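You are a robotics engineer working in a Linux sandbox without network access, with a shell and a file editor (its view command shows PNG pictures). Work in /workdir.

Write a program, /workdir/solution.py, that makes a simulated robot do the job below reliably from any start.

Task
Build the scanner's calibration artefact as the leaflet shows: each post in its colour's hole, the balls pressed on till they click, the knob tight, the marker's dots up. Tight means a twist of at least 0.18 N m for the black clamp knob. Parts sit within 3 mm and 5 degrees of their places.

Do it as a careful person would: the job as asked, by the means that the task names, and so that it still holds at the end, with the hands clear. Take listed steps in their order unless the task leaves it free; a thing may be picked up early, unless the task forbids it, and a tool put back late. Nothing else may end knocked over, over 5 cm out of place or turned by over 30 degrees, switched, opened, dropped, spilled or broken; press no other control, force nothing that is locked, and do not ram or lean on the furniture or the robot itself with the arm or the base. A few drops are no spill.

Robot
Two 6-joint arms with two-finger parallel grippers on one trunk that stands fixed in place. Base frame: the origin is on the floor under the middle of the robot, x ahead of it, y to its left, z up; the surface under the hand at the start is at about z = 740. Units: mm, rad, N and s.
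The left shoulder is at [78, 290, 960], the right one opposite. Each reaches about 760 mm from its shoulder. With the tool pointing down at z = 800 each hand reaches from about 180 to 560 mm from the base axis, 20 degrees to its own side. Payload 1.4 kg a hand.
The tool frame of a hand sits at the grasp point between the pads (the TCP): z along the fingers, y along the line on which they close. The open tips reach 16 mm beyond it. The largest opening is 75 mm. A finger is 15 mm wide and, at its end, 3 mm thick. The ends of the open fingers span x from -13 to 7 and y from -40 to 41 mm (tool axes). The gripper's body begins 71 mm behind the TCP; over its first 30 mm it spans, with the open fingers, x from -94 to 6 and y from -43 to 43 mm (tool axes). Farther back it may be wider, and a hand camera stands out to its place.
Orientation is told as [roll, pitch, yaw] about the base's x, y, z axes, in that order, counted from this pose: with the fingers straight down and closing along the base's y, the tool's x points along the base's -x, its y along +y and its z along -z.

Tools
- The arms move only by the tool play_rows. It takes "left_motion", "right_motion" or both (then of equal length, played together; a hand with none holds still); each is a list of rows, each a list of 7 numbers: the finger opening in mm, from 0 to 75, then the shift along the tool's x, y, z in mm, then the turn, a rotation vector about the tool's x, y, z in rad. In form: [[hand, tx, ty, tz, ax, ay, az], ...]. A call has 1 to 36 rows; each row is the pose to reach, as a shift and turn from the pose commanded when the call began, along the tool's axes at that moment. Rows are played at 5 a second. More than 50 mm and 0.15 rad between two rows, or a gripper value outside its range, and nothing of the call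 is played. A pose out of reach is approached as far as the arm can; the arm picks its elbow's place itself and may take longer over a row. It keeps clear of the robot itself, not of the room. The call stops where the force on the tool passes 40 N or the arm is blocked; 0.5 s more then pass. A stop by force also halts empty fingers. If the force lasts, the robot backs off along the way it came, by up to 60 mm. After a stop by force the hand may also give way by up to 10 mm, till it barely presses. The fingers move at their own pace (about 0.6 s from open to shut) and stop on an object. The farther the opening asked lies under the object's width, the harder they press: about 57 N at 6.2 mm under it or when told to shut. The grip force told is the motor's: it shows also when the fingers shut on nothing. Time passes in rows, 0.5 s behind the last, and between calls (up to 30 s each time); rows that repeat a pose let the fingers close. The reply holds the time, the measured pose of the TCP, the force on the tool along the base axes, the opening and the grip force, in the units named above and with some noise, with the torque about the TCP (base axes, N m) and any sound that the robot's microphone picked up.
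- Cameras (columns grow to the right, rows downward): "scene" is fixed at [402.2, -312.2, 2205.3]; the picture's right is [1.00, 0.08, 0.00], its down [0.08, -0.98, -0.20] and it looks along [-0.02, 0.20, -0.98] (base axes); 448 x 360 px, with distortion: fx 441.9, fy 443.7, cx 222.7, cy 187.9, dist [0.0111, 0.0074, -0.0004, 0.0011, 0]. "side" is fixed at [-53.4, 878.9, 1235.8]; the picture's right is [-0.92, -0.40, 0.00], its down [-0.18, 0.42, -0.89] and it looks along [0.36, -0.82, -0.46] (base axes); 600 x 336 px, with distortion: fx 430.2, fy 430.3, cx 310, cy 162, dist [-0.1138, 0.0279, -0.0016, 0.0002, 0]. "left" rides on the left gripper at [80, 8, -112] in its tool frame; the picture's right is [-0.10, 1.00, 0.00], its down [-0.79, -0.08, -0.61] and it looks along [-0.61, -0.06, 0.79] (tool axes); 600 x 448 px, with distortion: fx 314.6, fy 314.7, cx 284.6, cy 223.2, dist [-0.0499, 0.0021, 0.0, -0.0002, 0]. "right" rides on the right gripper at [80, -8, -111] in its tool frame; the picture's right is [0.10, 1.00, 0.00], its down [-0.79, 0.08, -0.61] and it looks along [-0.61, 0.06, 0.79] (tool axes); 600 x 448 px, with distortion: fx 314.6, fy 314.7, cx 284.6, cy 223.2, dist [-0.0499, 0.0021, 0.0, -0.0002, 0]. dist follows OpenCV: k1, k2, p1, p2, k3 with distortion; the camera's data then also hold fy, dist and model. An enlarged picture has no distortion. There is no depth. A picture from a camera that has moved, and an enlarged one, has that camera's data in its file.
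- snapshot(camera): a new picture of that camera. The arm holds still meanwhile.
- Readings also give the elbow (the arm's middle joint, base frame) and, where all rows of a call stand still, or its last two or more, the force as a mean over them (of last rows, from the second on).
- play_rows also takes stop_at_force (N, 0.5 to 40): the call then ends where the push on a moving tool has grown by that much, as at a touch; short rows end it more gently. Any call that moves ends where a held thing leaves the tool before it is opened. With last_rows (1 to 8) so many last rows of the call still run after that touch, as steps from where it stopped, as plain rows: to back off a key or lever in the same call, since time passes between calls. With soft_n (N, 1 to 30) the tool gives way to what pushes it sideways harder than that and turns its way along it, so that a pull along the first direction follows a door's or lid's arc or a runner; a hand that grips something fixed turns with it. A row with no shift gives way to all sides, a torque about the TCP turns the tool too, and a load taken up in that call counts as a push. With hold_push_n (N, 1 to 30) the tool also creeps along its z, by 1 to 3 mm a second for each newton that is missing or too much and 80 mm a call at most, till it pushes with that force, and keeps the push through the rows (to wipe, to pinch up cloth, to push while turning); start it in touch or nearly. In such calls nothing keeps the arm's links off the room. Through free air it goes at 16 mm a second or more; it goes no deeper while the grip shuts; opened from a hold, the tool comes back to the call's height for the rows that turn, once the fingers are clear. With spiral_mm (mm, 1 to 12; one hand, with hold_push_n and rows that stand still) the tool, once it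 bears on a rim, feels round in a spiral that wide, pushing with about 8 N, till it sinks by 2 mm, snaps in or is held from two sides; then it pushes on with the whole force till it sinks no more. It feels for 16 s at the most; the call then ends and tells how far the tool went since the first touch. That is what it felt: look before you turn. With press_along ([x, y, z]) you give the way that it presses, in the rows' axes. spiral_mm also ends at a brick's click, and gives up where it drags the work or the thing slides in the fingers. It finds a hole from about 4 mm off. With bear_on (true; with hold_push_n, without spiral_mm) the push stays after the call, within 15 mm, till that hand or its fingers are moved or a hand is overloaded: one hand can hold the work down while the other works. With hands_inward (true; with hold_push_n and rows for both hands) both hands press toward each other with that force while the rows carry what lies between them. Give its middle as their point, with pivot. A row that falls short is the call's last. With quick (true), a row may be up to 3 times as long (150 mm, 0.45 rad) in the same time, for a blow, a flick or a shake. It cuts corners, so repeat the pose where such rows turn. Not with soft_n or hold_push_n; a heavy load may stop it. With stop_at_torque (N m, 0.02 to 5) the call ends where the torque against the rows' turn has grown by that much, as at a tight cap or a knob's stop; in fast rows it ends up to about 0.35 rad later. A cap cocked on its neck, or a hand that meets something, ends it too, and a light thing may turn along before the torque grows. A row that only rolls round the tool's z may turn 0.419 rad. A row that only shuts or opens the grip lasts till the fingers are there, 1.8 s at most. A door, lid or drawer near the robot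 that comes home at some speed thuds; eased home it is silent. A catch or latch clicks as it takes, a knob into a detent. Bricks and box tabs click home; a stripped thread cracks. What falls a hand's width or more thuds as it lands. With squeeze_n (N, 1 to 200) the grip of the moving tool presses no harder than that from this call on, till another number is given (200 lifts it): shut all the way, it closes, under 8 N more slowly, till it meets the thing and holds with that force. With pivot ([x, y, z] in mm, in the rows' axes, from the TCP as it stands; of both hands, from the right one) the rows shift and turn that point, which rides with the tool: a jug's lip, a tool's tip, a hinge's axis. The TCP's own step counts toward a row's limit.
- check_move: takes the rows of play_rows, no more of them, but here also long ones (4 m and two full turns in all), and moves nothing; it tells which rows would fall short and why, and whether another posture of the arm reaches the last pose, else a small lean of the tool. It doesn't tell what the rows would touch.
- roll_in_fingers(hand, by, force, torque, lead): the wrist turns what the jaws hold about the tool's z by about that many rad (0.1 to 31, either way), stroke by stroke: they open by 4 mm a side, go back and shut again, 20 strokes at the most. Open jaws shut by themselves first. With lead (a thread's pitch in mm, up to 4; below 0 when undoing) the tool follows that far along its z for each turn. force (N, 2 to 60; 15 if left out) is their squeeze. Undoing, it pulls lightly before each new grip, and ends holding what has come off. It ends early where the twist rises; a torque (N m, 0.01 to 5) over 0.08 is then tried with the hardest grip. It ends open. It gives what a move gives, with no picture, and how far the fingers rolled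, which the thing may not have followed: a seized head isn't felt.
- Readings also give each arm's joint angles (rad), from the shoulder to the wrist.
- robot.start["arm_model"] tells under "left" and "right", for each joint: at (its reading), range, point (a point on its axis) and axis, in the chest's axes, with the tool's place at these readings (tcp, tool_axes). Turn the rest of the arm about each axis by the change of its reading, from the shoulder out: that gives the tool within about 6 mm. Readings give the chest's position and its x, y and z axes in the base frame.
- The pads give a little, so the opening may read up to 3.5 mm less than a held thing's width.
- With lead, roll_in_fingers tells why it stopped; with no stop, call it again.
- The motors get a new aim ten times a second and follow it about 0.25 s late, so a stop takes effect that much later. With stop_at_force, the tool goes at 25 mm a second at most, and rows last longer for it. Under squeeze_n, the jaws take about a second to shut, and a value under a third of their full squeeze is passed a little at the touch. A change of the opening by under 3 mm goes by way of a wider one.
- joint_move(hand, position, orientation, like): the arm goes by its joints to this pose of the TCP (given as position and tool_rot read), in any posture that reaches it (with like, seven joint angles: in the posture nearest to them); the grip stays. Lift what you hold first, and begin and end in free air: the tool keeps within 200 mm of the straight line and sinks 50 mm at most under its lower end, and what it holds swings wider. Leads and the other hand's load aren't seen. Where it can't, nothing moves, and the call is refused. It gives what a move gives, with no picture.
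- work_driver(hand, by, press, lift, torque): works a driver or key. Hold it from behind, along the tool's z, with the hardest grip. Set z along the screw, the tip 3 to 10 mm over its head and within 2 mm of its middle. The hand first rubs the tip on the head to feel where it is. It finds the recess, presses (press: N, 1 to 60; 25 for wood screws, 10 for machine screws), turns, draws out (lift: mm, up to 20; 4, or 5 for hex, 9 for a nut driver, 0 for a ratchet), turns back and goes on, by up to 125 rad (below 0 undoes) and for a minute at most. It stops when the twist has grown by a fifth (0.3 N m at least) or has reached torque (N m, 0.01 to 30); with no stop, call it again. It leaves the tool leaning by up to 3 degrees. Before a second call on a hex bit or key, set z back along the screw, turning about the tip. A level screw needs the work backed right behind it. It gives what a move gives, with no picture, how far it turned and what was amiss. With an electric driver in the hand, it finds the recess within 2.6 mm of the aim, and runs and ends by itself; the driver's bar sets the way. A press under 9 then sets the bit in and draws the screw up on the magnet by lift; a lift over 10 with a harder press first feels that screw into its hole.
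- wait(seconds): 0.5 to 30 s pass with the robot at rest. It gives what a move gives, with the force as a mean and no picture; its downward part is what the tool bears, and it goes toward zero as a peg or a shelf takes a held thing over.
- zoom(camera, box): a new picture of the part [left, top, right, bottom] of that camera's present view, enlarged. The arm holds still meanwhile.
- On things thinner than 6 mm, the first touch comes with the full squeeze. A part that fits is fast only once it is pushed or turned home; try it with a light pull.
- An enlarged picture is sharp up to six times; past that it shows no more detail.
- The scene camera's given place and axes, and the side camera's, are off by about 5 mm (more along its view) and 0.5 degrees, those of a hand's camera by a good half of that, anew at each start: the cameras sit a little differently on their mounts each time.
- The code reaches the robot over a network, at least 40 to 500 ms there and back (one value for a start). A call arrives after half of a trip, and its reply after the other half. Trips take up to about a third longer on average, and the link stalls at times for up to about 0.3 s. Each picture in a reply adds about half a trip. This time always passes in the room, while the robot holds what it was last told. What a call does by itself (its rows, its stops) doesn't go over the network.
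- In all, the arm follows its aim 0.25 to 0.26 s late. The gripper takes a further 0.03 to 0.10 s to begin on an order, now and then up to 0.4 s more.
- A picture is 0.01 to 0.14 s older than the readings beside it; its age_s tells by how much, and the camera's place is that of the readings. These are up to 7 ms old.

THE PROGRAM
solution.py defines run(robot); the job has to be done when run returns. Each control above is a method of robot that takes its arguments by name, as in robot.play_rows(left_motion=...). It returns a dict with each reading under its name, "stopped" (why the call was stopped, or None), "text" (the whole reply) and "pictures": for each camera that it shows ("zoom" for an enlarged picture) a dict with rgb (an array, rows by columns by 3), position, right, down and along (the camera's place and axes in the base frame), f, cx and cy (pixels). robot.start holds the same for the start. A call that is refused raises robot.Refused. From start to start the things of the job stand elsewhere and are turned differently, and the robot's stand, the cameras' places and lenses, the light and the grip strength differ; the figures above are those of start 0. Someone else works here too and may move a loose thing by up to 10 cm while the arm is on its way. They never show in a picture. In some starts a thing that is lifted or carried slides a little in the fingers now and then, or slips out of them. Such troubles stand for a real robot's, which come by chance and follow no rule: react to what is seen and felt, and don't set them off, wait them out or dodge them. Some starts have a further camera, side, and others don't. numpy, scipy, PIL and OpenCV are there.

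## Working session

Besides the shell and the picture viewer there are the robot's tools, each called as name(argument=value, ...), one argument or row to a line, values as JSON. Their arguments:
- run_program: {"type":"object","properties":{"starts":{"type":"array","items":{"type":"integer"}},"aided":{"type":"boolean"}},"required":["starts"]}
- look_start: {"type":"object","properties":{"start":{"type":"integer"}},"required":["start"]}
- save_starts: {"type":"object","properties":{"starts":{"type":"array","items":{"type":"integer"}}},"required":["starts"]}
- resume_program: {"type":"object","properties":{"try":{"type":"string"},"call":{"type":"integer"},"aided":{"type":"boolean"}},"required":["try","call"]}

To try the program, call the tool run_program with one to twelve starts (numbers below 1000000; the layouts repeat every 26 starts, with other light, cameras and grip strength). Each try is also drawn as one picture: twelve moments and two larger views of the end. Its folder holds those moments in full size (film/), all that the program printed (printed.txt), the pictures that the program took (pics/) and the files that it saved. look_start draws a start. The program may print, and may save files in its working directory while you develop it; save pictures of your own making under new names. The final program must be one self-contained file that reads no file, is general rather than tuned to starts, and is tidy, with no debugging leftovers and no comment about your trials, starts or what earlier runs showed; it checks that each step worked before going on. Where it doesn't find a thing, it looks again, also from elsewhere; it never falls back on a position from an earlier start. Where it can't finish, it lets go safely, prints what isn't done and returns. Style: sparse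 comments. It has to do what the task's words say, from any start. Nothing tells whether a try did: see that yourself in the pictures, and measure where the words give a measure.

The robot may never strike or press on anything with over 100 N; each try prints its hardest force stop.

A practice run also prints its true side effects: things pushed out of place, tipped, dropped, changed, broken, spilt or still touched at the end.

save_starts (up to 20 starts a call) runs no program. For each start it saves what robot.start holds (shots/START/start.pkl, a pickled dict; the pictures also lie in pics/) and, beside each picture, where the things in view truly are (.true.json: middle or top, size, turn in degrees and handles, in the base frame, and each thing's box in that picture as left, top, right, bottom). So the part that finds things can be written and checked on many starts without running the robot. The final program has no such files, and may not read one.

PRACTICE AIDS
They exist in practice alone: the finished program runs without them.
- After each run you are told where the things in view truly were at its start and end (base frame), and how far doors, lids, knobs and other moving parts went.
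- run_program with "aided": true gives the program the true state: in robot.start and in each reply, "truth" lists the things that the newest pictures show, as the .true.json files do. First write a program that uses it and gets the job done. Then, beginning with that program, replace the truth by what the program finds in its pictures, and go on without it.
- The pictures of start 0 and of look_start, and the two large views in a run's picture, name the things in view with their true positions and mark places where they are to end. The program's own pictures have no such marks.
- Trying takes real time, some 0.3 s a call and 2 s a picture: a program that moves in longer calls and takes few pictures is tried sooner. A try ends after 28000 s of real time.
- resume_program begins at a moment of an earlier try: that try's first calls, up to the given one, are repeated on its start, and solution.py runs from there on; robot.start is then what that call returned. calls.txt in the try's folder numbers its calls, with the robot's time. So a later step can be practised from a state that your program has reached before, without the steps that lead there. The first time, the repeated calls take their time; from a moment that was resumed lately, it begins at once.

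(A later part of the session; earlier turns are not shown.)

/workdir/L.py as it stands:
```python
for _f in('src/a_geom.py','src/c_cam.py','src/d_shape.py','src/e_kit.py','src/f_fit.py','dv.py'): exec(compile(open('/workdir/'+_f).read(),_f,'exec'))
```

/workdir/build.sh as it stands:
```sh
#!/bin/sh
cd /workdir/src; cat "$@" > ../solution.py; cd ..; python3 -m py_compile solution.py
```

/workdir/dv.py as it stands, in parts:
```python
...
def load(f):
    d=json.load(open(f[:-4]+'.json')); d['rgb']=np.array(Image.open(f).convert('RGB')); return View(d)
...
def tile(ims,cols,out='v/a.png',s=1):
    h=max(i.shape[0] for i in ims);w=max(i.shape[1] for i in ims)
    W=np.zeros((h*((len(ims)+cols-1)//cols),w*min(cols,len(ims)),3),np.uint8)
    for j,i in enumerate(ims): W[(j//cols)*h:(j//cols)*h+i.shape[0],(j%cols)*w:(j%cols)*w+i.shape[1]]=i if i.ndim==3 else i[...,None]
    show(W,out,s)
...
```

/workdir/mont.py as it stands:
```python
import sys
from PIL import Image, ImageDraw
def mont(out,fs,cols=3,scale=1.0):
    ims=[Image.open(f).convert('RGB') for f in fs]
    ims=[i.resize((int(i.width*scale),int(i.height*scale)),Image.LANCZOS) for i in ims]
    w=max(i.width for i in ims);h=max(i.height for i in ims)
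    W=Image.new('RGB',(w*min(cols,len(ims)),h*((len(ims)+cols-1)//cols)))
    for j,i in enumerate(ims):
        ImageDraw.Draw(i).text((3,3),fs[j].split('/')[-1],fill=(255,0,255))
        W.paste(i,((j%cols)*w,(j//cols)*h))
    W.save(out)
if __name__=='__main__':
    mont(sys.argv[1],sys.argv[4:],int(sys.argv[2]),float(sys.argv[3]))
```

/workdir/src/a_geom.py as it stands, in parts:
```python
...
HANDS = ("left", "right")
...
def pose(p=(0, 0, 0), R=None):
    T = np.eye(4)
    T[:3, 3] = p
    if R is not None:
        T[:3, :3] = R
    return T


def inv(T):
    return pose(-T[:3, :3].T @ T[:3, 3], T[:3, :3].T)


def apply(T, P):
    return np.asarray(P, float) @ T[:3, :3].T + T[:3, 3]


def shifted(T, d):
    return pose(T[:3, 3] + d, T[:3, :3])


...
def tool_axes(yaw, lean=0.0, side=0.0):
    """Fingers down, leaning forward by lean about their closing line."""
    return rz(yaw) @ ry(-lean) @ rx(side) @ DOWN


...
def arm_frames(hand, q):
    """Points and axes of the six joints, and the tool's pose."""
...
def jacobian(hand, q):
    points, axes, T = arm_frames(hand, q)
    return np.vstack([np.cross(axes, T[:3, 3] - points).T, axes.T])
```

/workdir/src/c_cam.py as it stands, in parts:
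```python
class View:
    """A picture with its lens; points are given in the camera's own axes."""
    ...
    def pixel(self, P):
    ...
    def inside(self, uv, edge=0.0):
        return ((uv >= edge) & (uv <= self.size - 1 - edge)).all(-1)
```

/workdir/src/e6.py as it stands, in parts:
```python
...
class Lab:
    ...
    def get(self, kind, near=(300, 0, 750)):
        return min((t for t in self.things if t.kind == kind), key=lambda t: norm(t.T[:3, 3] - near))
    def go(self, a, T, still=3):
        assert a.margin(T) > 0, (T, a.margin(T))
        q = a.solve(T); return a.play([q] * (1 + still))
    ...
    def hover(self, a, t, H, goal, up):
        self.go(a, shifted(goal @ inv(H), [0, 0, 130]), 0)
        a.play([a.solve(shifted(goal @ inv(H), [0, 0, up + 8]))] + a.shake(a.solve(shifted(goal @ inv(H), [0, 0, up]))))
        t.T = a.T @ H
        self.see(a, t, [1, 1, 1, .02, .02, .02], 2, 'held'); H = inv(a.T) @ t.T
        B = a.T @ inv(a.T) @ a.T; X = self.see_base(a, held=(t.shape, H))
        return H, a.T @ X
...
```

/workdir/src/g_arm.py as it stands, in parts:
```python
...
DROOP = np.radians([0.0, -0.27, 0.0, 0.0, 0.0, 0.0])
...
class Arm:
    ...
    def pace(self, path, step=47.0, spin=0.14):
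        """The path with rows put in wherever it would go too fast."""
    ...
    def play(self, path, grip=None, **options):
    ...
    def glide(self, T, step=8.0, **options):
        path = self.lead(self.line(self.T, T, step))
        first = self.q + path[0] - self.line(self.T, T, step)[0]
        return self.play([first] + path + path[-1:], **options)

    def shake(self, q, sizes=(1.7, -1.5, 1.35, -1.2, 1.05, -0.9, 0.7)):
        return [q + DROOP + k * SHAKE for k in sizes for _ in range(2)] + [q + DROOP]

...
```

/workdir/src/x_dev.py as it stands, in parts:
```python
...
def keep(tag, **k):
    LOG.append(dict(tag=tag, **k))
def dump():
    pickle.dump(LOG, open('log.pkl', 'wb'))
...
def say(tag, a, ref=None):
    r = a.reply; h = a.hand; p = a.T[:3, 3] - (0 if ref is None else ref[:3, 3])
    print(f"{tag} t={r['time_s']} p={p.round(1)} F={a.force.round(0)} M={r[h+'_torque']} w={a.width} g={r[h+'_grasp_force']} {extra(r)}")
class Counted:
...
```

resume_program(
  try="009_start17",
  call=29,
  aided=true,
)

```text
start 17: the program ran to its end; ended at 166 s after 28 calls; force stops 1, the hardest at 40 N; side effects: ca post3 is still touched; picture: runs/010_start17/film.png
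truly, at the start (base frame, mm): artefact base middle [418.0, 71.0, 775.0], turned 171.0 degrees; long post middle [432.0, 305.0, 796.0], turned -90.0 degrees; medium post middle [432.0, 380.0, 785.0], turned -90.0 degrees; short post middle [565.0, 365.0, 766.0], turned -71.0 degrees; medium post middle [432.0, 230.0, 785.0], turned -90.0 degrees; short post middle [328.0, 418.0, 774.0], turned -84.0 degrees; large step block middle [224.0, 74.0, 746.0], turned 0.0 degrees; medium step block middle [278.0, 491.0, 746.0], turned -14.0 degrees; small step block middle [316.0, -207.0, 754.0], turned 162.0 degrees; dot marker block middle [437.0, -496.0, 751.0], turned -6.0 degrees; reference ball middle [285.0, -115.0, 758.0], turned 83.0 degrees; reference ball middle [191.0, -142.0, 758.0], turned -93.0 degrees; reference ball middle [374.0, -456.0, 758.0], turned -79.0 degrees; reference ball middle [288.0, -434.0, 758.0], turned -116.0 degrees; reference ball middle [526.0, -246.0, 758.0], turned 50.0 degrees; black clamp knob middle [221.0, -11.0, 752.0], turned 7.0 degrees
truly, at the end (base frame, mm): artefact base middle [418.0, 71.0, 775.0], turned 171.0 degrees; long post middle [432.0, 305.0, 796.0], turned -90.0 degrees; medium post middle [432.0, 380.0, 785.0], turned -90.0 degrees; short post middle [565.0, 365.0, 766.0], turned -71.0 degrees; medium post middle [430.0, 17.0, 826.0], turned -116.0 degrees; short post middle [328.0, 418.0, 774.0], turned -84.0 degrees; large step block middle [224.0, 74.0, 746.0], turned 0.0 degrees; medium step block middle [278.0, 491.0, 746.0], turned -14.0 degrees; small step block middle [316.0, -207.0, 754.0], turned 162.0 degrees; dot marker block middle [437.0, -496.0, 751.0], turned -6.0 degrees; reference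 ball middle [285.0, -115.0, 758.0], turned 83.0 degrees; reference ball middle [191.0, -142.0, 758.0], turned -93.0 degrees; reference ball middle [374.0, -456.0, 758.0], turned -79.0 degrees; reference ball middle [288.0, -434.0, 758.0], turned -116.0 degrees; reference ball middle [526.0, -246.0, 758.0], turned 50.0 degrees; black clamp knob middle [221.0, -11.0, 752.0], turned 7.0 degrees
l t=89.0 p=[ 2.  -7.1 11.8] F=[-2.  1.  9.] M=[0.13, 0.11, -0.08] w=14.9 g=55.2 the left tool went since the first touch: [0.4, -1.1, -0.4]
   after vision [-8.49  2.74 12.98] tilt [ 4.12 -1.09] model [-7.23  7.07 12.34]
still t=91.1 p=[ 2.6 -5.9 11.9] F=[ 5. -1. 11.] M=[0.11, 0.05, -0.12] w=14.9 g=55.3 
up 50 t=93.1 p=[-17.5   9.3  15.6] F=[ 3. -0. -4.] M=[0.01, -0.11, -0.07] w=14.9 g=54.7 
sync t=94.2 p=[ 2.3 -2.2 -1.8] F=[-3.  2. -2.] M=[0.01, -0.06, 0.03] w=14.9 g=55.1 
   start vision [ 3.5  -0.75 15.66] tilt [-1.07  0.57] model [ 3.06 -0.9  15.46]
spiral t=117.8 p=[ 3.  -9.6 12.3] F=[-1.  1.  9.] M=[0.09, 0.07, -0.11] w=14.9 g=54.5 the left tool went since the first touch: [0.5, -1.1, -0.4]
   after vision [-11.16   6.97  13.32] tilt [ 5.85 -2.06] model [-9.91 10.76 13.16]
still t=119.8 p=[ 3.4 -8.7 12.4] F=[ 5. -1. 10.] M=[0.04, 0.05, -0.14] w=14.9 g=55.1 
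up 50 t=121.8 p=[-23.    8.4  15.2] F=[ 5. -3. -3.] M=[0.03, -0.13, -0.08] w=14.9 g=54.9 
sync t=123.0 p=[ 3.7 -8.9  9.5] F=[-7.  4.  0.] M=[0.0, -0.09, 0.05] w=14.9 g=55.3 
   start vision [ 1.49  5.12 19.59] tilt [-0.37  0.13] model [ 0.84  4.69 19.93]
spiral t=146.8 p=[  0.7 -12.3  12.5] F=[-1.  1.  9.] M=[0.13, 0.13, -0.1] w=14.9 g=55.2 the left tool went since the first touch: [0.1, -0.9, -0.2]
   after vision [-7.52 10.17 13.08] tilt [ 3.81 -1.01] model [-6.48 13.43 12.9 ]
still t=148.8 p=[  1.  -11.7  12.5] F=[ 5. -1. 11.] M=[0.13, 0.11, -0.14] w=14.9 g=55.0 
up 50 t=150.8 p=[-17.3   1.7  15.2] F=[ 1.  0. -4.] M=[0.0, -0.09, -0.04] w=14.9 g=55.0 
sync t=151.8 p=[-2.6 -4.1 -8.7] F=[-4.  2. -2.] M=[-0.04, -0.09, 0.09] w=14.9 g=54.7 
   start vision [ 4.76 -2.02 22.2 ] tilt [-0.19  0.11] model [ 3.66 -3.35 22.4 ]
spiral t=160.5 p=[ 0.9  0.9 -0.7] F=[-0.  0.  5.] M=[-0.01, -0.03, 0.0] w=14.9 g=54.4 the left tool went since the first touch: [-0.6, 0.6, -11.4] | stops so far: 1, the hardest at 40 N | stopped in row 4 (left hand): the force on the tool passed its limit at 40 N (the readings are from after the stop); the commanded pose is now the measured one
   after vision [-1.38  1.14 -0.2 ] tilt [ 0.84 -0.44] model [-2.13  0.69 -0.7 ]
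still t=162.6 p=[ 0.7  1.  -0.6] F=[-0. -0.  0.] M=[-0.01, -0.01, 0.01] w=14.9 g=55.3 stops so far: 1, the hardest at 40 N
up 50 t=164.7 p=[-6.6  9.1 29.5] F=[-1. -0. -5.] M=[-0.06, -0.04, 0.0] w=14.9 g=55.2 stops so far: 1, the hardest at 40 N
sync t=165.7 p=[-1.8  2.7 -7.8] F=[-4.  4. -3.] M=[-0.07, -0.07, 0.0] w=14.9 g=55.0 stops so far: 1, the hardest at 40 N
```

```bash
cd /workdir && cat > t5.py <<'E'
exec(open('L.py').read())
R=[]
for run in ('007_start3','007_start5'):
    R+=[l for l in pickle.load(open(f'runs/{run}/log.pkl','rb')) if l['tag']=='cal']
for l in R:
    h=l['hand']; r=l['reply']; l['F']=np.r_[r.get(h+'_mean force',r[h+'_force']),r[h+'_torque']]
    J=jacobian(h,l['q']).copy(); J[:3]/=1000; l['J']=J; l['lag']=l['qc']-l['q']
def fit(name,M,rows):
    A=np.vstack([np.c_[M(l)*l['lag'],M(l)][rows] for l in R]); b=np.concatenate([l['F'][rows] for l in R])
    x=np.linalg.lstsq(A,b,rcond=None)[0]; print(name,'K',x[:6],'bias',x[6:],'res',(b-A@x).std().round(3),'of',b.std().round(3))
for rows in (slice(0,3),slice(3,6)):
    fit('inv',lambda l:-np.linalg.inv(l['J'].T),rows)
    for lam in (0.02,0.05,0.1,0.2):
        fit(f'damped {lam}',lambda l:-np.linalg.inv(l['J']@l['J'].T+lam**2*np.eye(6))@l['J'],rows)
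fit('pos only',lambda l:-np.linalg.pinv(l['J'][:3].T),slice(0,3))
E
python3 t5.py; head -20 runs/010_start17/printed.txt | cut -c1-250
```

```text
inv K [41.67 52.59 16.72  1.81 -1.97  5.14] bias [ 0.71  0.02 -0.14 -0.05 -0.14 -0.69] res 1.605 of 5.164
damped 0.02 K [41.98 53.73 19.23  1.4  -2.02  5.08] bias [ 0.61  0.03 -0.13 -0.04 -0.13 -0.59] res 1.586 of 5.164
damped 0.05 K [43.42 57.84 32.6  -0.32 -1.67  4.92] bias [ 0.11  0.08 -0.12 -0.02 -0.05 -0.1 ] res 1.583 of 5.164
damped 0.1 K [47.95 63.88 77.5  -2.17  1.75  5.2 ] bias [-0.73  0.11 -0.14  0.01  0.04  0.75] res 1.843 of 5.164
damped 0.2 K [ 64.31  77.   229.65   2.98  16.99   7.87] bias [-1.06  0.07 -0.35  0.02 -0.25  1.17] res 2.334 of 5.164
inv K [-0.14  0.2  -0.42  2.71  4.45  4.72] bias [-0.1   0.08  0.04 -0.01  0.04 -0.  ] res 0.035 of 0.076
damped 0.02 K [-0.06  0.22 -0.46  2.83  4.44  4.74] bias [-0.1   0.08  0.04 -0.01  0.04 -0.  ] res 0.035 of 0.076
damped 0.05 K [ 0.3   0.35 -0.71  3.35  4.4   4.78] bias [-0.1   0.09  0.06  0.01  0.04 -0.  ] res 0.034 of 0.076
damped 0.1 K [ 0.9   0.54 -1.44  4.42  4.41  5.03] bias [-0.07  0.1   0.11  0.02  0.03 -0.01] res 0.033 of 0.076
damped 0.2 K [ 1.73 -0.13 -2.14  6.42  4.77  6.14] bias [-0.    0.07  0.09 -0.02  0.   -0.  ] res 0.032 of 0.076
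pos only K [ 55.86  25.6  280.17  52.24   2.17  26.49] bias [ 0.14 -0.64  1.02 -0.98  0.37  1.06] res 2.393 of 5.164
   start vision [ 3.44 -3.62 18.63] tilt [-0.71  0.34] model [ 3.18 -3.45 18.54]
spiral t=89.0 p=[ 2.  -7.1 11.8] F=[-2.  1.  9.] M=[0.13, 0.11, -0.08] w=14.9 g=55.2 the left tool went since the first touch: [0.4, -1.1, -0.4]
   after vision [-8.49  2.74 12.98] tilt [ 4.12 -1.09] model [-7.23  7.07 12.34]
still t=91.1 p=[ 2.6 -5.9 11.9] F=[ 5. -1. 11.] M=[0.11, 0.05, -0.12] w=14.9 g=55.3 
up 50 t=93.1 p=[-17.5   9.3  15.6] F=[ 3. -0. -4.] M=[0.01, -0.11, -0.07] w=14.9 g=54.7 
sync t=94.2 p=[ 2.3 -2.2 -1.8] F=[-3.  2. -2.] M=[0.01, -0.06, 0.03] w=14.9 g=55.1 
   start vision [ 3.5  -0.75 15.66] tilt [-1.07  0.57] model [ 3.06 -0.9  15.46]
spiral t=117.8 p=[ 3.  -9.6 12.3] F=[-1.  1.  9.] M=[0.09, 0.07, -0.11] w=14.9 g=54.5 the left tool went since the first touch: [0.5, -1.1, -0.4]
   after vision [-11.16   6.97  13.32] tilt [ 5.85 -2.06] model [-9.91 10.76 13.16]
still t=119.8 p=[ 3.4 -8.7 12.4] F=[ 5. -1. 10.] M=[0.04, 0.05, -0.14] w=14.9 g=55.1 
up 50 t=121.8 p=[-23.    8.4  15.2] F=[ 5. -3. -3.] M=[0.03, -0.13, -0.08] w=14.9 g=54.9 
sync t=123.0 p=[ 3.7 -8.9  9.5] F=[-7.  4.  0.] M=[0.0, -0.09, 0.05] w=14.9 g=55.3 
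   start vision [ 1.49  5.12 19.59] tilt [-0.37  0.13] model [ 0.84  4.69 19.93]
spiral t=146.8 p=[  0.7 -12.3  12.5] F=[-1.  1.  9.] M=[0.13, 0.13, -0.1] w=14.9 g=55.2 the left tool went since the first touch: [0.1, -0.9, -0.2]
   after vision [-7.52 10.17 13.08] tilt [ 3.81 -1.01] model [-6.48 13.43 12.9 ]
still t=148.8 p=[  1.  -11.7  12.5] F=[ 5. -1. 11.] M=[0.13, 0.11, -0.14] w=14.9 g=55.0 
up 50 t=150.8 p=[-17.3   1.7  15.2] F=[ 1.  0. -4.] M=[0.0, -0.09, -0.04] w=14.9 g=55.0 
sync t=151.8 p=[-2.6 -4.1 -8.7] F=[-4.  2. -2.] M=[-0.04, -0.09, 0.09] w=14.9 g=54.7 
   start vision [ 4.76 -2.02 22.2 ] tilt [-0.19  0.11] model [ 3.66 -3.35 22.4 ]
spiral t=160.5 p=[ 0.9  0.9 -0.7] F=[-0.  0.  5.] M=[-0.01, -0.03, 0.0] w=14.9 g=54.4 the left tool went since the first touch: [-0.6, 0.6, -11.4] | stops so far: 1, the hardest at 40 N | stopped in row 4 (left hand): the force on the tool passed its
```

```bash
cd /workdir && cat > src/e9.py <<'E'

def run(robot):
    robot = Counted(robot)
    try:
        lab = Lab.load(robot, '/workdir/runs/009_start17/hover.pkl')
        a = lab.arms['right']; a.grip = 0.0
        K = np.array([80, 80, 80, 10, 10, 10.]) * 1000
        for p, yaw, lean in (([420, -260, 748], 0.1, 0.0), ([420, -260, 748], 0.1, 0.55), ([420, -260, 748], 1.5, 0.55), ([400, -260, 748], -1.3, 0.0)):
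            T = pose(p, tool_axes(yaw, lean)) @ pose([-6 if lean else 0, 0, -16])
            lab.go(a, shifted(T, [0, 0, 120]), 0); lab.go(a, shifted(T, [0, 0, 20]), 1)
            a.glide(shifted(T, [0, 0, -4]), 3.0); say('touch', a, T)
            q0 = a.q.copy(); tip = apply(a.T, [6 if lean else 0, 0, 16])
            for F in (6, 12, 20, 28, 20, 12):
                pts, ax, _ = arm_frames(a.hand, q0 + a.offset)
                tau = np.cross(ax, tip - pts) @ [0, 0, -F]
                a.play(a.shake(q0 + tau / K, (1.3, -1.2, 1.0, -0.8)) + [q0 + tau / K + DROOP] * 2)
                print(F, 'F', a.force.round(1), 'tau', tau / 1000, 'lag', np.degrees(a.aim - a.q), 'dq', np.degrees(a.q - q0), 'tip', (apply(a.T, [6 if lean else 0, 0, 16]) - tip).round(1), a.reply['stopped'] or '')
                keep('press', q=a.q, aim=a.aim, F=a.force, M=a.reply['right_torque'], offset=a.offset, lean=lean)
            a.play([q0]); lab.go(a, shifted(T, [0, 0, 120]), 0)
    finally:
        dump()
E
./build.sh $(cat lib.txt) e9.py
```

```text
(no output)
```

resume_program(
  try="009_start17",
  call=29,
  aided=true,
)

```text
start 17: the program ran to its end; ended at 181 s after 44 calls; force stops 0; side effects: ca post3 is still touched; picture: runs/011_start17/film.png
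truly, at the start (base frame, mm): artefact base middle [418.0, 71.0, 775.0], turned 171.0 degrees; long post middle [432.0, 305.0, 796.0], turned -90.0 degrees; medium post middle [432.0, 380.0, 785.0], turned -90.0 degrees; short post middle [565.0, 365.0, 766.0], turned -71.0 degrees; medium post middle [432.0, 230.0, 785.0], turned -90.0 degrees; short post middle [328.0, 418.0, 774.0], turned -84.0 degrees; large step block middle [224.0, 74.0, 746.0], turned 0.0 degrees; medium step block middle [278.0, 491.0, 746.0], turned -14.0 degrees; small step block middle [316.0, -207.0, 754.0], turned 162.0 degrees; dot marker block middle [437.0, -496.0, 751.0], turned -6.0 degrees; reference ball middle [285.0, -115.0, 758.0], turned 83.0 degrees; reference ball middle [191.0, -142.0, 758.0], turned -93.0 degrees; reference ball middle [374.0, -456.0, 758.0], turned -79.0 degrees; reference ball middle [288.0, -434.0, 758.0], turned -116.0 degrees; reference ball middle [526.0, -246.0, 758.0], turned 50.0 degrees; black clamp knob middle [221.0, -11.0, 752.0], turned 7.0 degrees
truly, at the end (base frame, mm): artefact base middle [418.0, 71.0, 775.0], turned 171.0 degrees; long post middle [432.0, 305.0, 796.0], turned -90.0 degrees; medium post middle [432.0, 380.0, 785.0], turned -90.0 degrees; short post middle [565.0, 365.0, 766.0], turned -71.0 degrees; medium post middle [430.0, 20.0, 810.0], turned -117.0 degrees; short post middle [328.0, 418.0, 774.0], turned -84.0 degrees; large step block middle [224.0, 74.0, 746.0], turned 0.0 degrees; medium step block middle [278.0, 491.0, 746.0], turned -14.0 degrees; small step block middle [316.0, -207.0, 754.0], turned 162.0 degrees; dot marker block middle [437.0, -496.0, 751.0], turned -6.0 degrees; reference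 ball middle [285.0, -115.0, 758.0], turned 83.0 degrees; reference ball middle [191.0, -142.0, 758.0], turned -93.0 degrees; reference ball middle [374.0, -456.0, 758.0], turned -79.0 degrees; reference ball middle [288.0, -434.0, 758.0], turned -116.0 degrees; reference ball middle [526.0, -246.0, 758.0], turned 50.0 degrees; black clamp knob middle [221.0, -11.0, 752.0], turned 7.0 degrees
2 -0.3 17.6] tau [ 0.    6.78  4.59  1.77 -0.02  0.01] lag [-0.06  4.56  2.82  9.68 -0.45  0.05] dq [ 0.06  0.02  0.46  0.45  0.32 -0.01] tip [-5.  -0.3 -2.4] 
12 F [-0.3 -0.3 11.5] tau [ 0.    4.07  2.75  1.06 -0.01  0.  ] lag [-0.39  2.81  1.42  6.19 -0.89 -0.02] dq [ 0.39 -0.17  0.55 -0.11  0.81  0.05] tip [-2.8  1.4 -0.8] 
touch t=130.1 p=[-2.7 -0.2 -2.5] F=[-2.  1.  6.] M=[-0.13, 0.14, -0.1] w=0.1 g=42.4 
6 F [ 2.  -0.6  5.4] tau [ 0.    2.01  1.1   0.01  0.31 -0.  ] lag [-0.14  1.27  0.62  0.24  1.68 -0.04] dq [ 0.14 -0.09  0.17 -0.18  0.12  0.02] tip [0.4 0.4 0.1] 
12 F [1.8 0.2 9.6] tau [ 0.    4.03  2.2   0.02  0.63 -0.  ] lag [-0.05  2.58  1.36  0.36  3.14 -0.06] dq [ 0.05  0.04  0.22 -0.24  0.46  0.03] tip [-0.  -1.6 -1.1] 
20 F [-0.7  0.8 17.1] tau [ 0.    6.71  3.67  0.04  1.05 -0.01] lag [0.09 4.52 2.03 0.87 5.47 0.14] dq [-0.09  0.01  0.6  -0.67  0.52 -0.19] tip [-0.4 -3.1 -2.2] 
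28 F [-1.7  0.7 25.1] tau [ 0.    9.4   5.14  0.05  1.46 -0.01] lag [0.01 6.16 3.3  0.63 7.67 0.13] dq [-0.01  0.3   0.39 -0.34  0.72 -0.19] tip [-1.5 -3.  -3.4] 
20 F [-1.1  0.4 17.4] tau [ 0.    6.71  3.67  0.04  1.05 -0.01] lag [0.09 4.52 2.11 0.66 5.48 0.32] dq [-0.09  0.02  0.52 -0.46  0.51 -0.36] tip [-0.6 -3.2 -2. ] 
12 F [ 2.4 -0.2 10.2] tau [ 0.    4.03  2.2   0.02  0.63 -0.  ] lag [-0.03  2.57  1.4   0.24  3.32  0.15] dq [ 0.03  0.05  0.18 -0.11  0.28 -0.18] tip [-0.2 -1.2 -0.9] 
touch t=160.8 p=[-2.3 -0.2 -3. ] F=[ 0. -1.  6.] M=[-0.03, 0.07, 0.1] w=0.1 g=42.9 
6 F [ 0.  -0.2  4.8] tau [ 0.    1.9   1.01 -0.08  0.25  0.  ] lag [ 0.08  1.27  0.51 -0.25  1.29  0.03] dq [-0.08 -0.17  0.21 -0.19  0.14 -0.03] tip [ 0.1 -0.1  0.2] 
12 F [ 2.  -0.3  9.6] tau [ 0.    3.81  2.01 -0.15  0.5   0.  ] lag [-0.03  2.29  1.66 -1.13  2.51 -0.13] dq [ 0.03  0.16 -0.22  0.27  0.35  0.14] tip [-0.2  0.4 -0.5] 
20 F [-1.  -0.2 17. ] tau [ 0.    6.35  3.35 -0.25  0.83  0.  ] lag [ 0.07  4.28  2.   -0.94  4.32 -0.02] dq [-0.07  0.    0.4  -0.5   0.45  0.03] tip [-0.7 -0.9 -1.6] 
28 F [-2.  -0.1 24.9] tau [ 0.    8.89  4.69 -0.35  1.16  0.  ] lag [ 0.02  6.17  2.66 -1.12  6.03 -0.06] dq [-0.02 -0.07  0.7  -0.9   0.65  0.07] tip [-1.  -1.1 -2.3] 
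20 F [-1.  -0.1 17.5] tau [ 0.    6.35  3.35 -0.25  0.83  0.  ] lag [ 0.05  4.29  2.04 -0.99  4.32 -0.04] dq [-0.05 -0.01  0.36 -0.45  0.45  0.05] tip [-0.6 -0.7 -1.4] 
12 F [-0.5  0.2 10.5] tau [ 0.    3.81  2.01 -0.15  0.5   0.  ] lag [ 0.19  2.72  1.   -0.37  2.52  0.03] dq [-0.19 -0.26  0.44 -0.5   0.34 -0.02] tip [ 0.1 -1.7 -0.2]
```

```bash
cd /workdir && cat runs/011_start17/printed.txt | cut -c1-220
```

```text
touch t=73.6 p=[-1.8  0.8 -2.9] F=[0. 0. 6.] M=[-0.08, 0.06, -0.01] w=0.1 g=42.5 
6 F [3.6 0.6 4.7] tau [ 0.    2.04  0.95 -0.27  0.01  0.  ] lag [-0.05  1.22  0.66 -1.47  0.2   0.01] dq [ 0.05 -0.03  0.02 -0.06 -0.17 -0.01] tip [0.2 0.3 0.1] 
12 F [-1.6  0.1 10.6] tau [ 0.    4.09  1.9  -0.53  0.01  0.  ] lag [-0.12  2.63  1.22 -2.84 -0.06 -0.12] dq [ 0.12  0.02  0.14 -0.22  0.12  0.12] tip [-0.1  0.  -0.7] 
20 F [-0.8  0.1 19. ] tau [ 0.    6.81  3.16 -0.89  0.02  0.  ] lag [ 0.03  4.61  1.76 -4.41  0.21  0.04] dq [-0.03  0.    0.51 -0.69 -0.11 -0.03] tip [-0.4 -0.9 -1.9] 
28 F [-1.1  0.  25.7] tau [ 0.    9.53  4.43 -1.24  0.03  0.  ] lag [-0.12  6.35  2.8  -6.49  0.26  0.01] dq [ 0.12  0.21  0.37 -0.64 -0.11  0.  ] tip [-0.6  0.8 -2.7] 
20 F [ 2.   0.  17.9] tau [ 0.    6.81  3.16 -0.89  0.02  0.  ] lag [-0.17  4.42  2.11 -4.75  0.11 -0.05] dq [ 0.17  0.19  0.15 -0.34  0.    0.06] tip [-0.4  1.  -1.8] 
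12 F [ 1.9  0.2 11.2] tau [ 0.    4.09  1.9  -0.53  0.01  0.  ] lag [-0.09  2.65  1.18 -2.81  0.06 -0.08] dq [ 0.09  0.    0.18 -0.24  0.01  0.09] tip [-0.2  0.1 -0.7] 
touch t=100.8 p=[-3.2 -0.2 -2.1] F=[-2. -2. 12.] M=[0.03, 0.19, 0.03] w=0.1 g=42.3 
6 F [1.1 0.2 4.4] tau [ 0.    2.03  1.38  0.53 -0.01  0.  ] lag [-0.18  1.5   0.63  2.95 -0.52 -0.05] dq [ 0.18 -0.31  0.36  0.1   0.49  0.06] tip [-1.5  0.8  0.5] 
12 F [0.8 0.  9.2] tau [ 0.    4.07  2.75  1.06 -0.01  0.  ] lag [-0.17  2.71  1.91  5.41 -0.58 -0.05] dq [ 0.17 -0.07  0.06  0.67  0.51  0.07] tip [-2.5  0.6 -0.6] 
20 F [ 2.   0.2 15. ] tau [ 0.    6.78  4.59  1.77 -0.02  0.01] lag [ 0.25  4.64  2.72  9.71 -0.32  0.08] dq [-0.25 -0.06  0.57  0.42  0.19 -0.03] tip [-5.1 -3.1 -2.3] 
28 F [ 1.5  0.1 21.9] tau [ 0.    9.49  6.43  2.48 -0.03  0.01] lag [-0.05  5.89  4.08 13.09 -0.52  0.04] dq [0.05 0.64 0.52 1.1  0.34 0.02] tip [-10.6  -1.2  -7.1] 
20 F [-0.2 -0.3 17.6] tau [ 0.    6.78  4.59  1.77 -0.02  0.01] lag [-0.06  4.56  2.82  9.68 -0.45  0.05] dq [ 0.06  0.02  0.46  0.45  0.32 -0.01] tip [-5.  -0.3 -2.4] 
12 F [-0.3 -0.3 11.5] tau [ 0.    4.07  2.75  1.06 -0.01  0.  ] lag [-0.39  2.81  1.42  6.19 -0.89 -0.02] dq [ 0.39 -0.17  0.55 -0.11  0.81  0.05] tip [-2.8  1.4 -0.8] 
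touch t=130.1 p=[-2.7 -0.2 -2.5] F=[-2.  1.  6.] M=[-0.13, 0.14, -0.1] w=0.1 g=42.4 
6 F [ 2.  -0.6  5.4] tau [ 0.    2.01  1.1   0.01  0.31 -0.  ] lag [-0.14  1.27  0.62  0.24  1.68 -0.04] dq [ 0.14 -0.09  0.17 -0.18  0.12  0.02] tip [0.4 0.4 0.1] 
12 F [1.8 0.2 9.6] tau [ 0.    4.03  2.2   0.02  0.63 -0.  ] lag [-0.05  2.58  1.36  0.36  3.14 -0.06] dq [ 0.05  0.04  0.22 -0.24  0.46  0.03] tip [-0.  -1.6 -1.1] 
20 F [-0.7  0.8 17.1] tau [ 0.    6.71  3.67  0.04  1.05 -0.01] lag [0.09 4.52 2.03 0.87 5.47 0.14] dq [-0.09  0.01  0.6  -0.67  0.52 -0.19] tip [-0.4 -3.1 -2.2] 
28 F [-1.7  0.7 25.1] tau [ 0.    9.4   5.14  0.05  1.46 -0.01] lag [0.01 6.16 3.3  0.63 7.67 0.13] dq [-0.01  0.3   0.39 -0.34  0.72 -0.19] tip [-1.5 -3.  -3.4] 
20 F [-1.1  0.4 17.4] tau [ 0.    6.71  3.67  0.04  1.05 -0.01] lag [0.09 4.52 2.11 0.66 5.48 0.32] dq [-0.09  0.02  0.52 -0.46  0.51 -0.36] tip [-0.6 -3.2 -2. ] 
12 F [ 2.4 -0.2 10.2] tau [ 0.    4.03  2.2   0.02  0.63 -0.  ] lag [-0.03  2.57  1.4   0.24  3.32  0.15] dq [ 0.03  0.05  0.18 -0.11  0.28 -0.18] tip [-0.2 -1.2 -0.9] 
touch t=160.8 p=[-2.3 -0.2 -3. ] F=[ 0. -1.  6.] M=[-0.03, 0.07, 0.1] w=0.1 g=42.9 
6 F [ 0.  -0.2  4.8] tau [ 0.    1.9   1.01 -0.08  0.25  0.  ] lag [ 0.08  1.27  0.51 -0.25  1.29  0.03] dq [-0.08 -0.17  0.21 -0.19  0.14 -0.03] tip [ 0.1 -0.1  0.2] 
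12 F [ 2.  -0.3  9.6] tau [ 0.    3.81  2.01 -0.15  0.5   0.  ] lag [-0.03  2.29  1.66 -1.13  2.51 -0.13] dq [ 0.03  0.16 -0.22  0.27  0.35  0.14] tip [-0.2  0.4 -0.5] 
20 F [-1.  -0.2 17. ] tau [ 0.    6.35  3.35 -0.25  0.83  0.  ] lag [ 0.07  4.28  2.   -0.94  4.32 -0.02] dq [-0.07  0.    0.4  -0.5   0.45  0.03] tip [-0.7 -0.9 -1.6] 
28 F [-2.  -0.1 24.9] tau [ 0.    8.89  4.69 -0.35  1.16  0.  ] lag [ 0.02  6.17  2.66 -1.12  6.03 -0.06] dq [-0.02 -0.07  0.7  -0.9   0.65  0.07] tip [-1.  -1.1 -2.3] 
20 F [-1.  -0.1 17.5] tau [ 0.    6.35  3.35 -0.25  0.83  0.  ] lag [ 0.05  4.29  2.04 -0.99  4.32 -0.04] dq [-0.05 -0.01  0.36 -0.45  0.45  0.05] tip [-0.6 -0.7 -1.4] 
12 F [-0.5  0.2 10.5] tau [ 0.    3.81  2.01 -0.15  0.5   0.  ] lag [ 0.19  2.72  1.   -0.37  2.52  0.03] dq [-0.19 -0.26  0.44 -0.5   0.34 -0.02] tip [ 0.1 -1.7 -0.2] 
```

```bash
cd /workdir
ls runs/004_start9/pics; cat > t6.py <<'E'
exec(open('L.py').read())
a=np.array(Image.open('runs/006_start14/pics/003_zoom.png'))[130:270,165:435]
b=np.array(Image.open('runs/006_start14/pics/013_zoom.png'))[130:320,195:360]
c=np.array(Image.open('runs/006_start14/pics/023_zoom.png'))[80:300,220:420]
g=lambda x,s:(255*(cv2.resize(x,None,fx=s,fy=s,interpolation=cv2.INTER_CUBIC)/255.)**0.6).astype(np.uint8)
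tile([g(a,3),g(b,3),g(c,2.6)],3)
E
python3 t6.py; python3 mont.py v/b.png 3 0.7 runs/004_start9/pics/*zoom.png
```

```text
000_left.json
000_left.png
000_right.json
000_right.png
000_scene.json
000_scene.png
000_side.json
000_side.png
003_zoom.json
003_zoom.png
008_zoom.json
008_zoom.png
013_zoom.json
013_zoom.png
017_right.json
017_right.png
018_zoom.json
018_zoom.png
020_right.json
020_right.png
021_zoom.json
021_zoom.png
023_right.json
023_right.png
024_zoom.json
024_zoom.png
027_right.json
027_right.png
028_zoom.json
028_zoom.png
```

View /workdir/v/a.png

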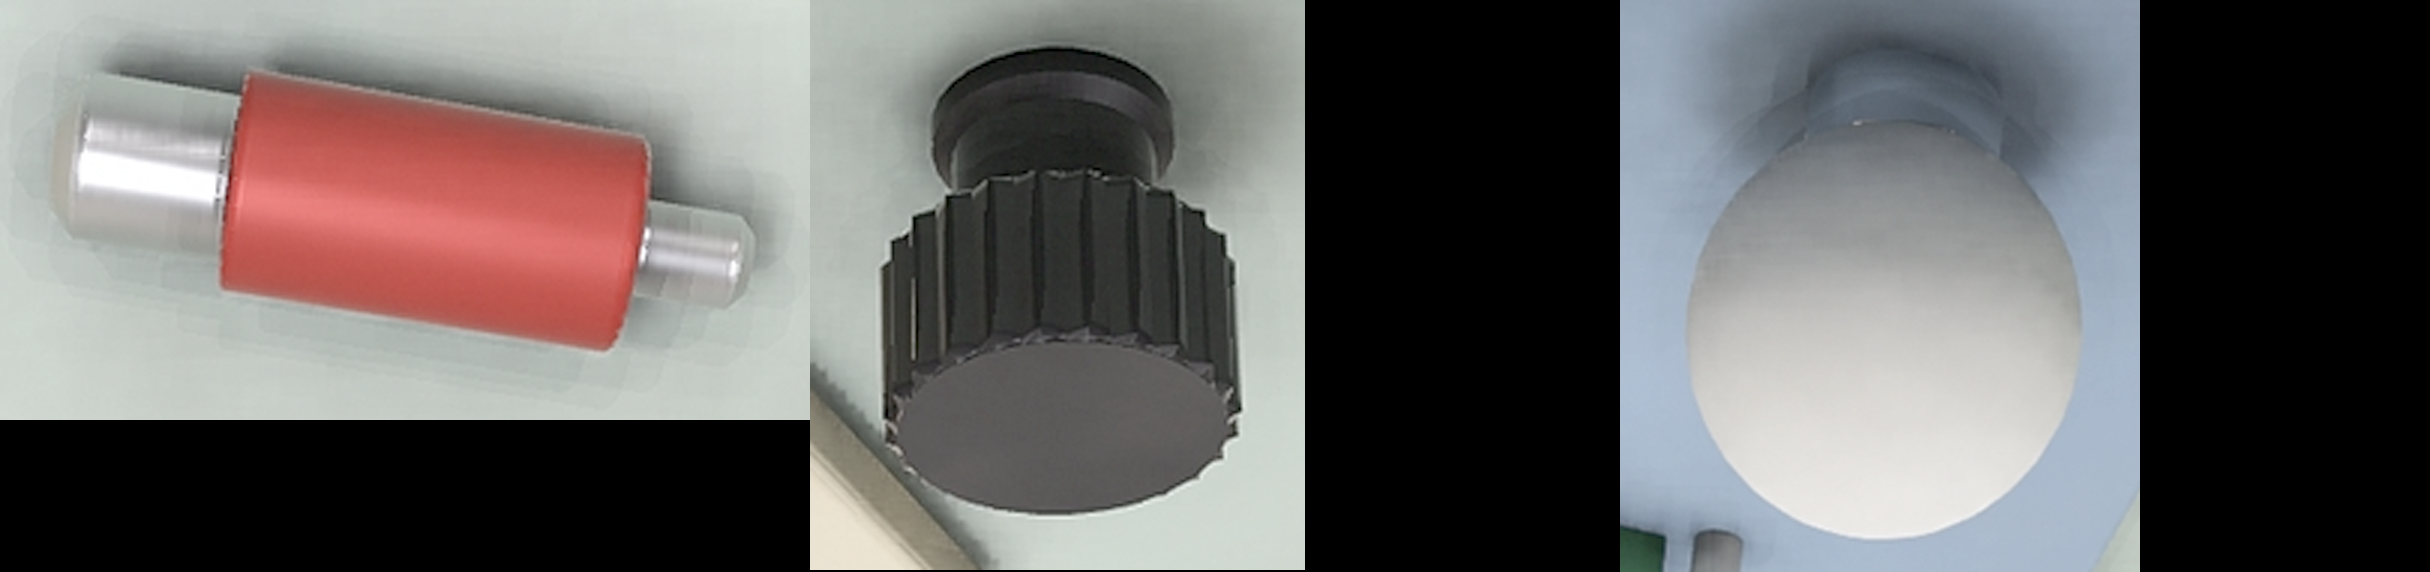

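View /workdir/v/b.png

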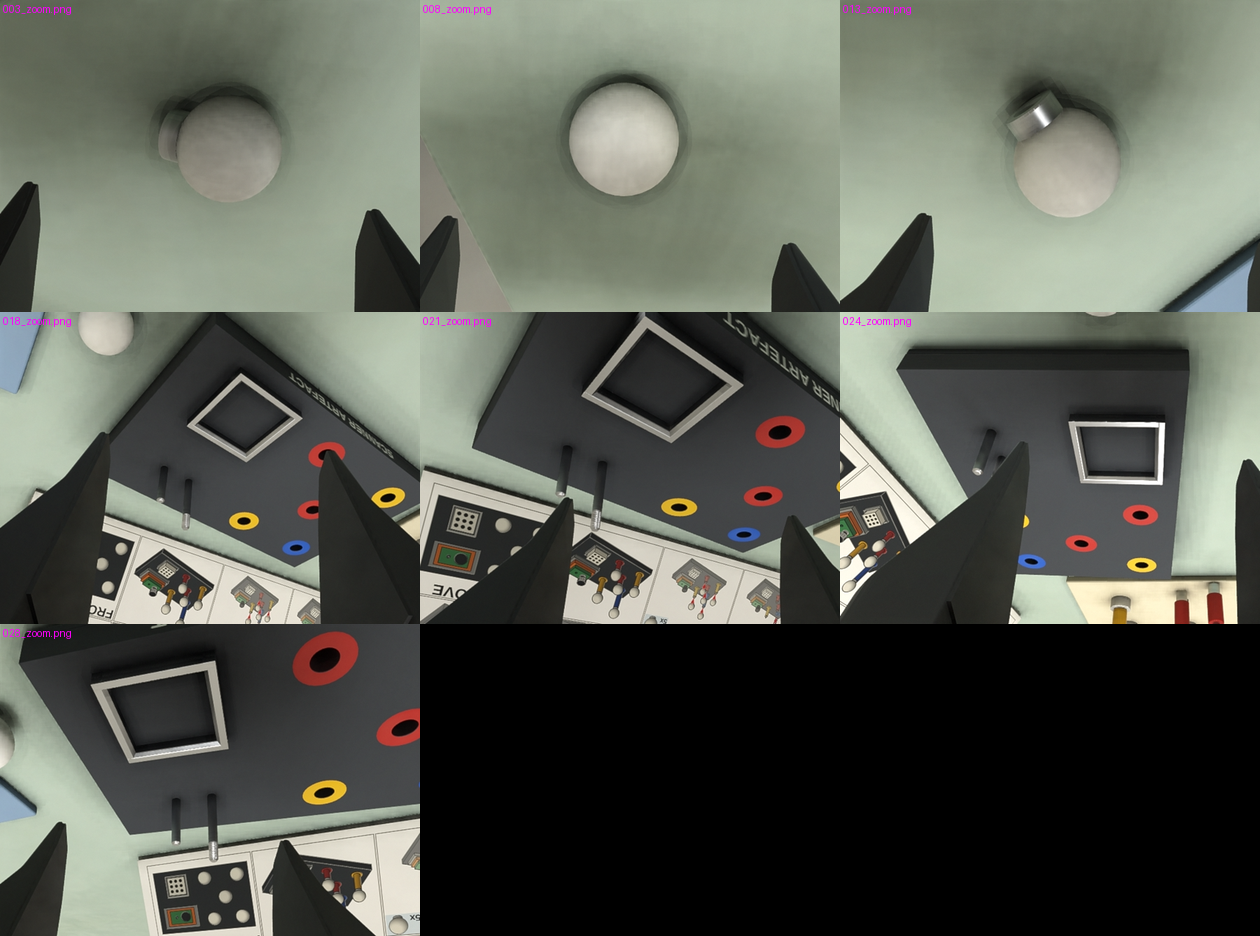

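```bash
cd /workdir && cat > src/e10.py <<'E'

def run(robot):
    A = {h: Arm(robot, h) for h in HANDS}
    P = {h: a.pace([np.array([-1.55, -0.25, 2.0, np.pi - 1.75, np.pi / 2, 0])]) for h, a in A.items()}
    n = max(len(p) for p in P.values()) + 2
    r = robot.play_rows(**{h + '_motion': A[h].rows([P[h][min(i, len(P[h]) - 1)] for i in range(n)]) for h in HANDS})
    r = robot.snapshot(camera='scene'); p = r['pictures']['scene']; keep('whole', pic=p, truth=r.get('truth'))
    v = View(p); C = inv(v.T)
    g = np.array([[x, y, 750] for x in np.arange(150, 750, 15) for y in np.arange(-660, 650, 15)])
    uv = v.pixel(apply(C, g)); uv = uv[v.inside(uv)]
    z = (v.T[2, 3] - 740) / v.f[0] / 1.0
    w, h = v.size / z
    nx, ny = [int(np.ceil((np.ptp(uv[:, k]) - 4) / (s - 4))) for k, s in ((0, w), (1, h))]
    for x in np.linspace(uv[:, 0].min(), uv[:, 0].max() - w, nx):
        for y in np.linspace(uv[:, 1].min(), uv[:, 1].max() - h, ny):
            if ((uv >= [x + 2, y + 2]) & (uv <= [x + w - 2, y + h - 2])).all(1).any():
                r = robot.zoom(camera='scene', box=[int(x), int(y), int(x + w) + 1, int(y + h) + 1])
                keep('tile', pic=r['pictures']['zoom'])
    dump()
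E
./build.sh $(cat lib.txt) e10.py
```

```text
(no output)
```

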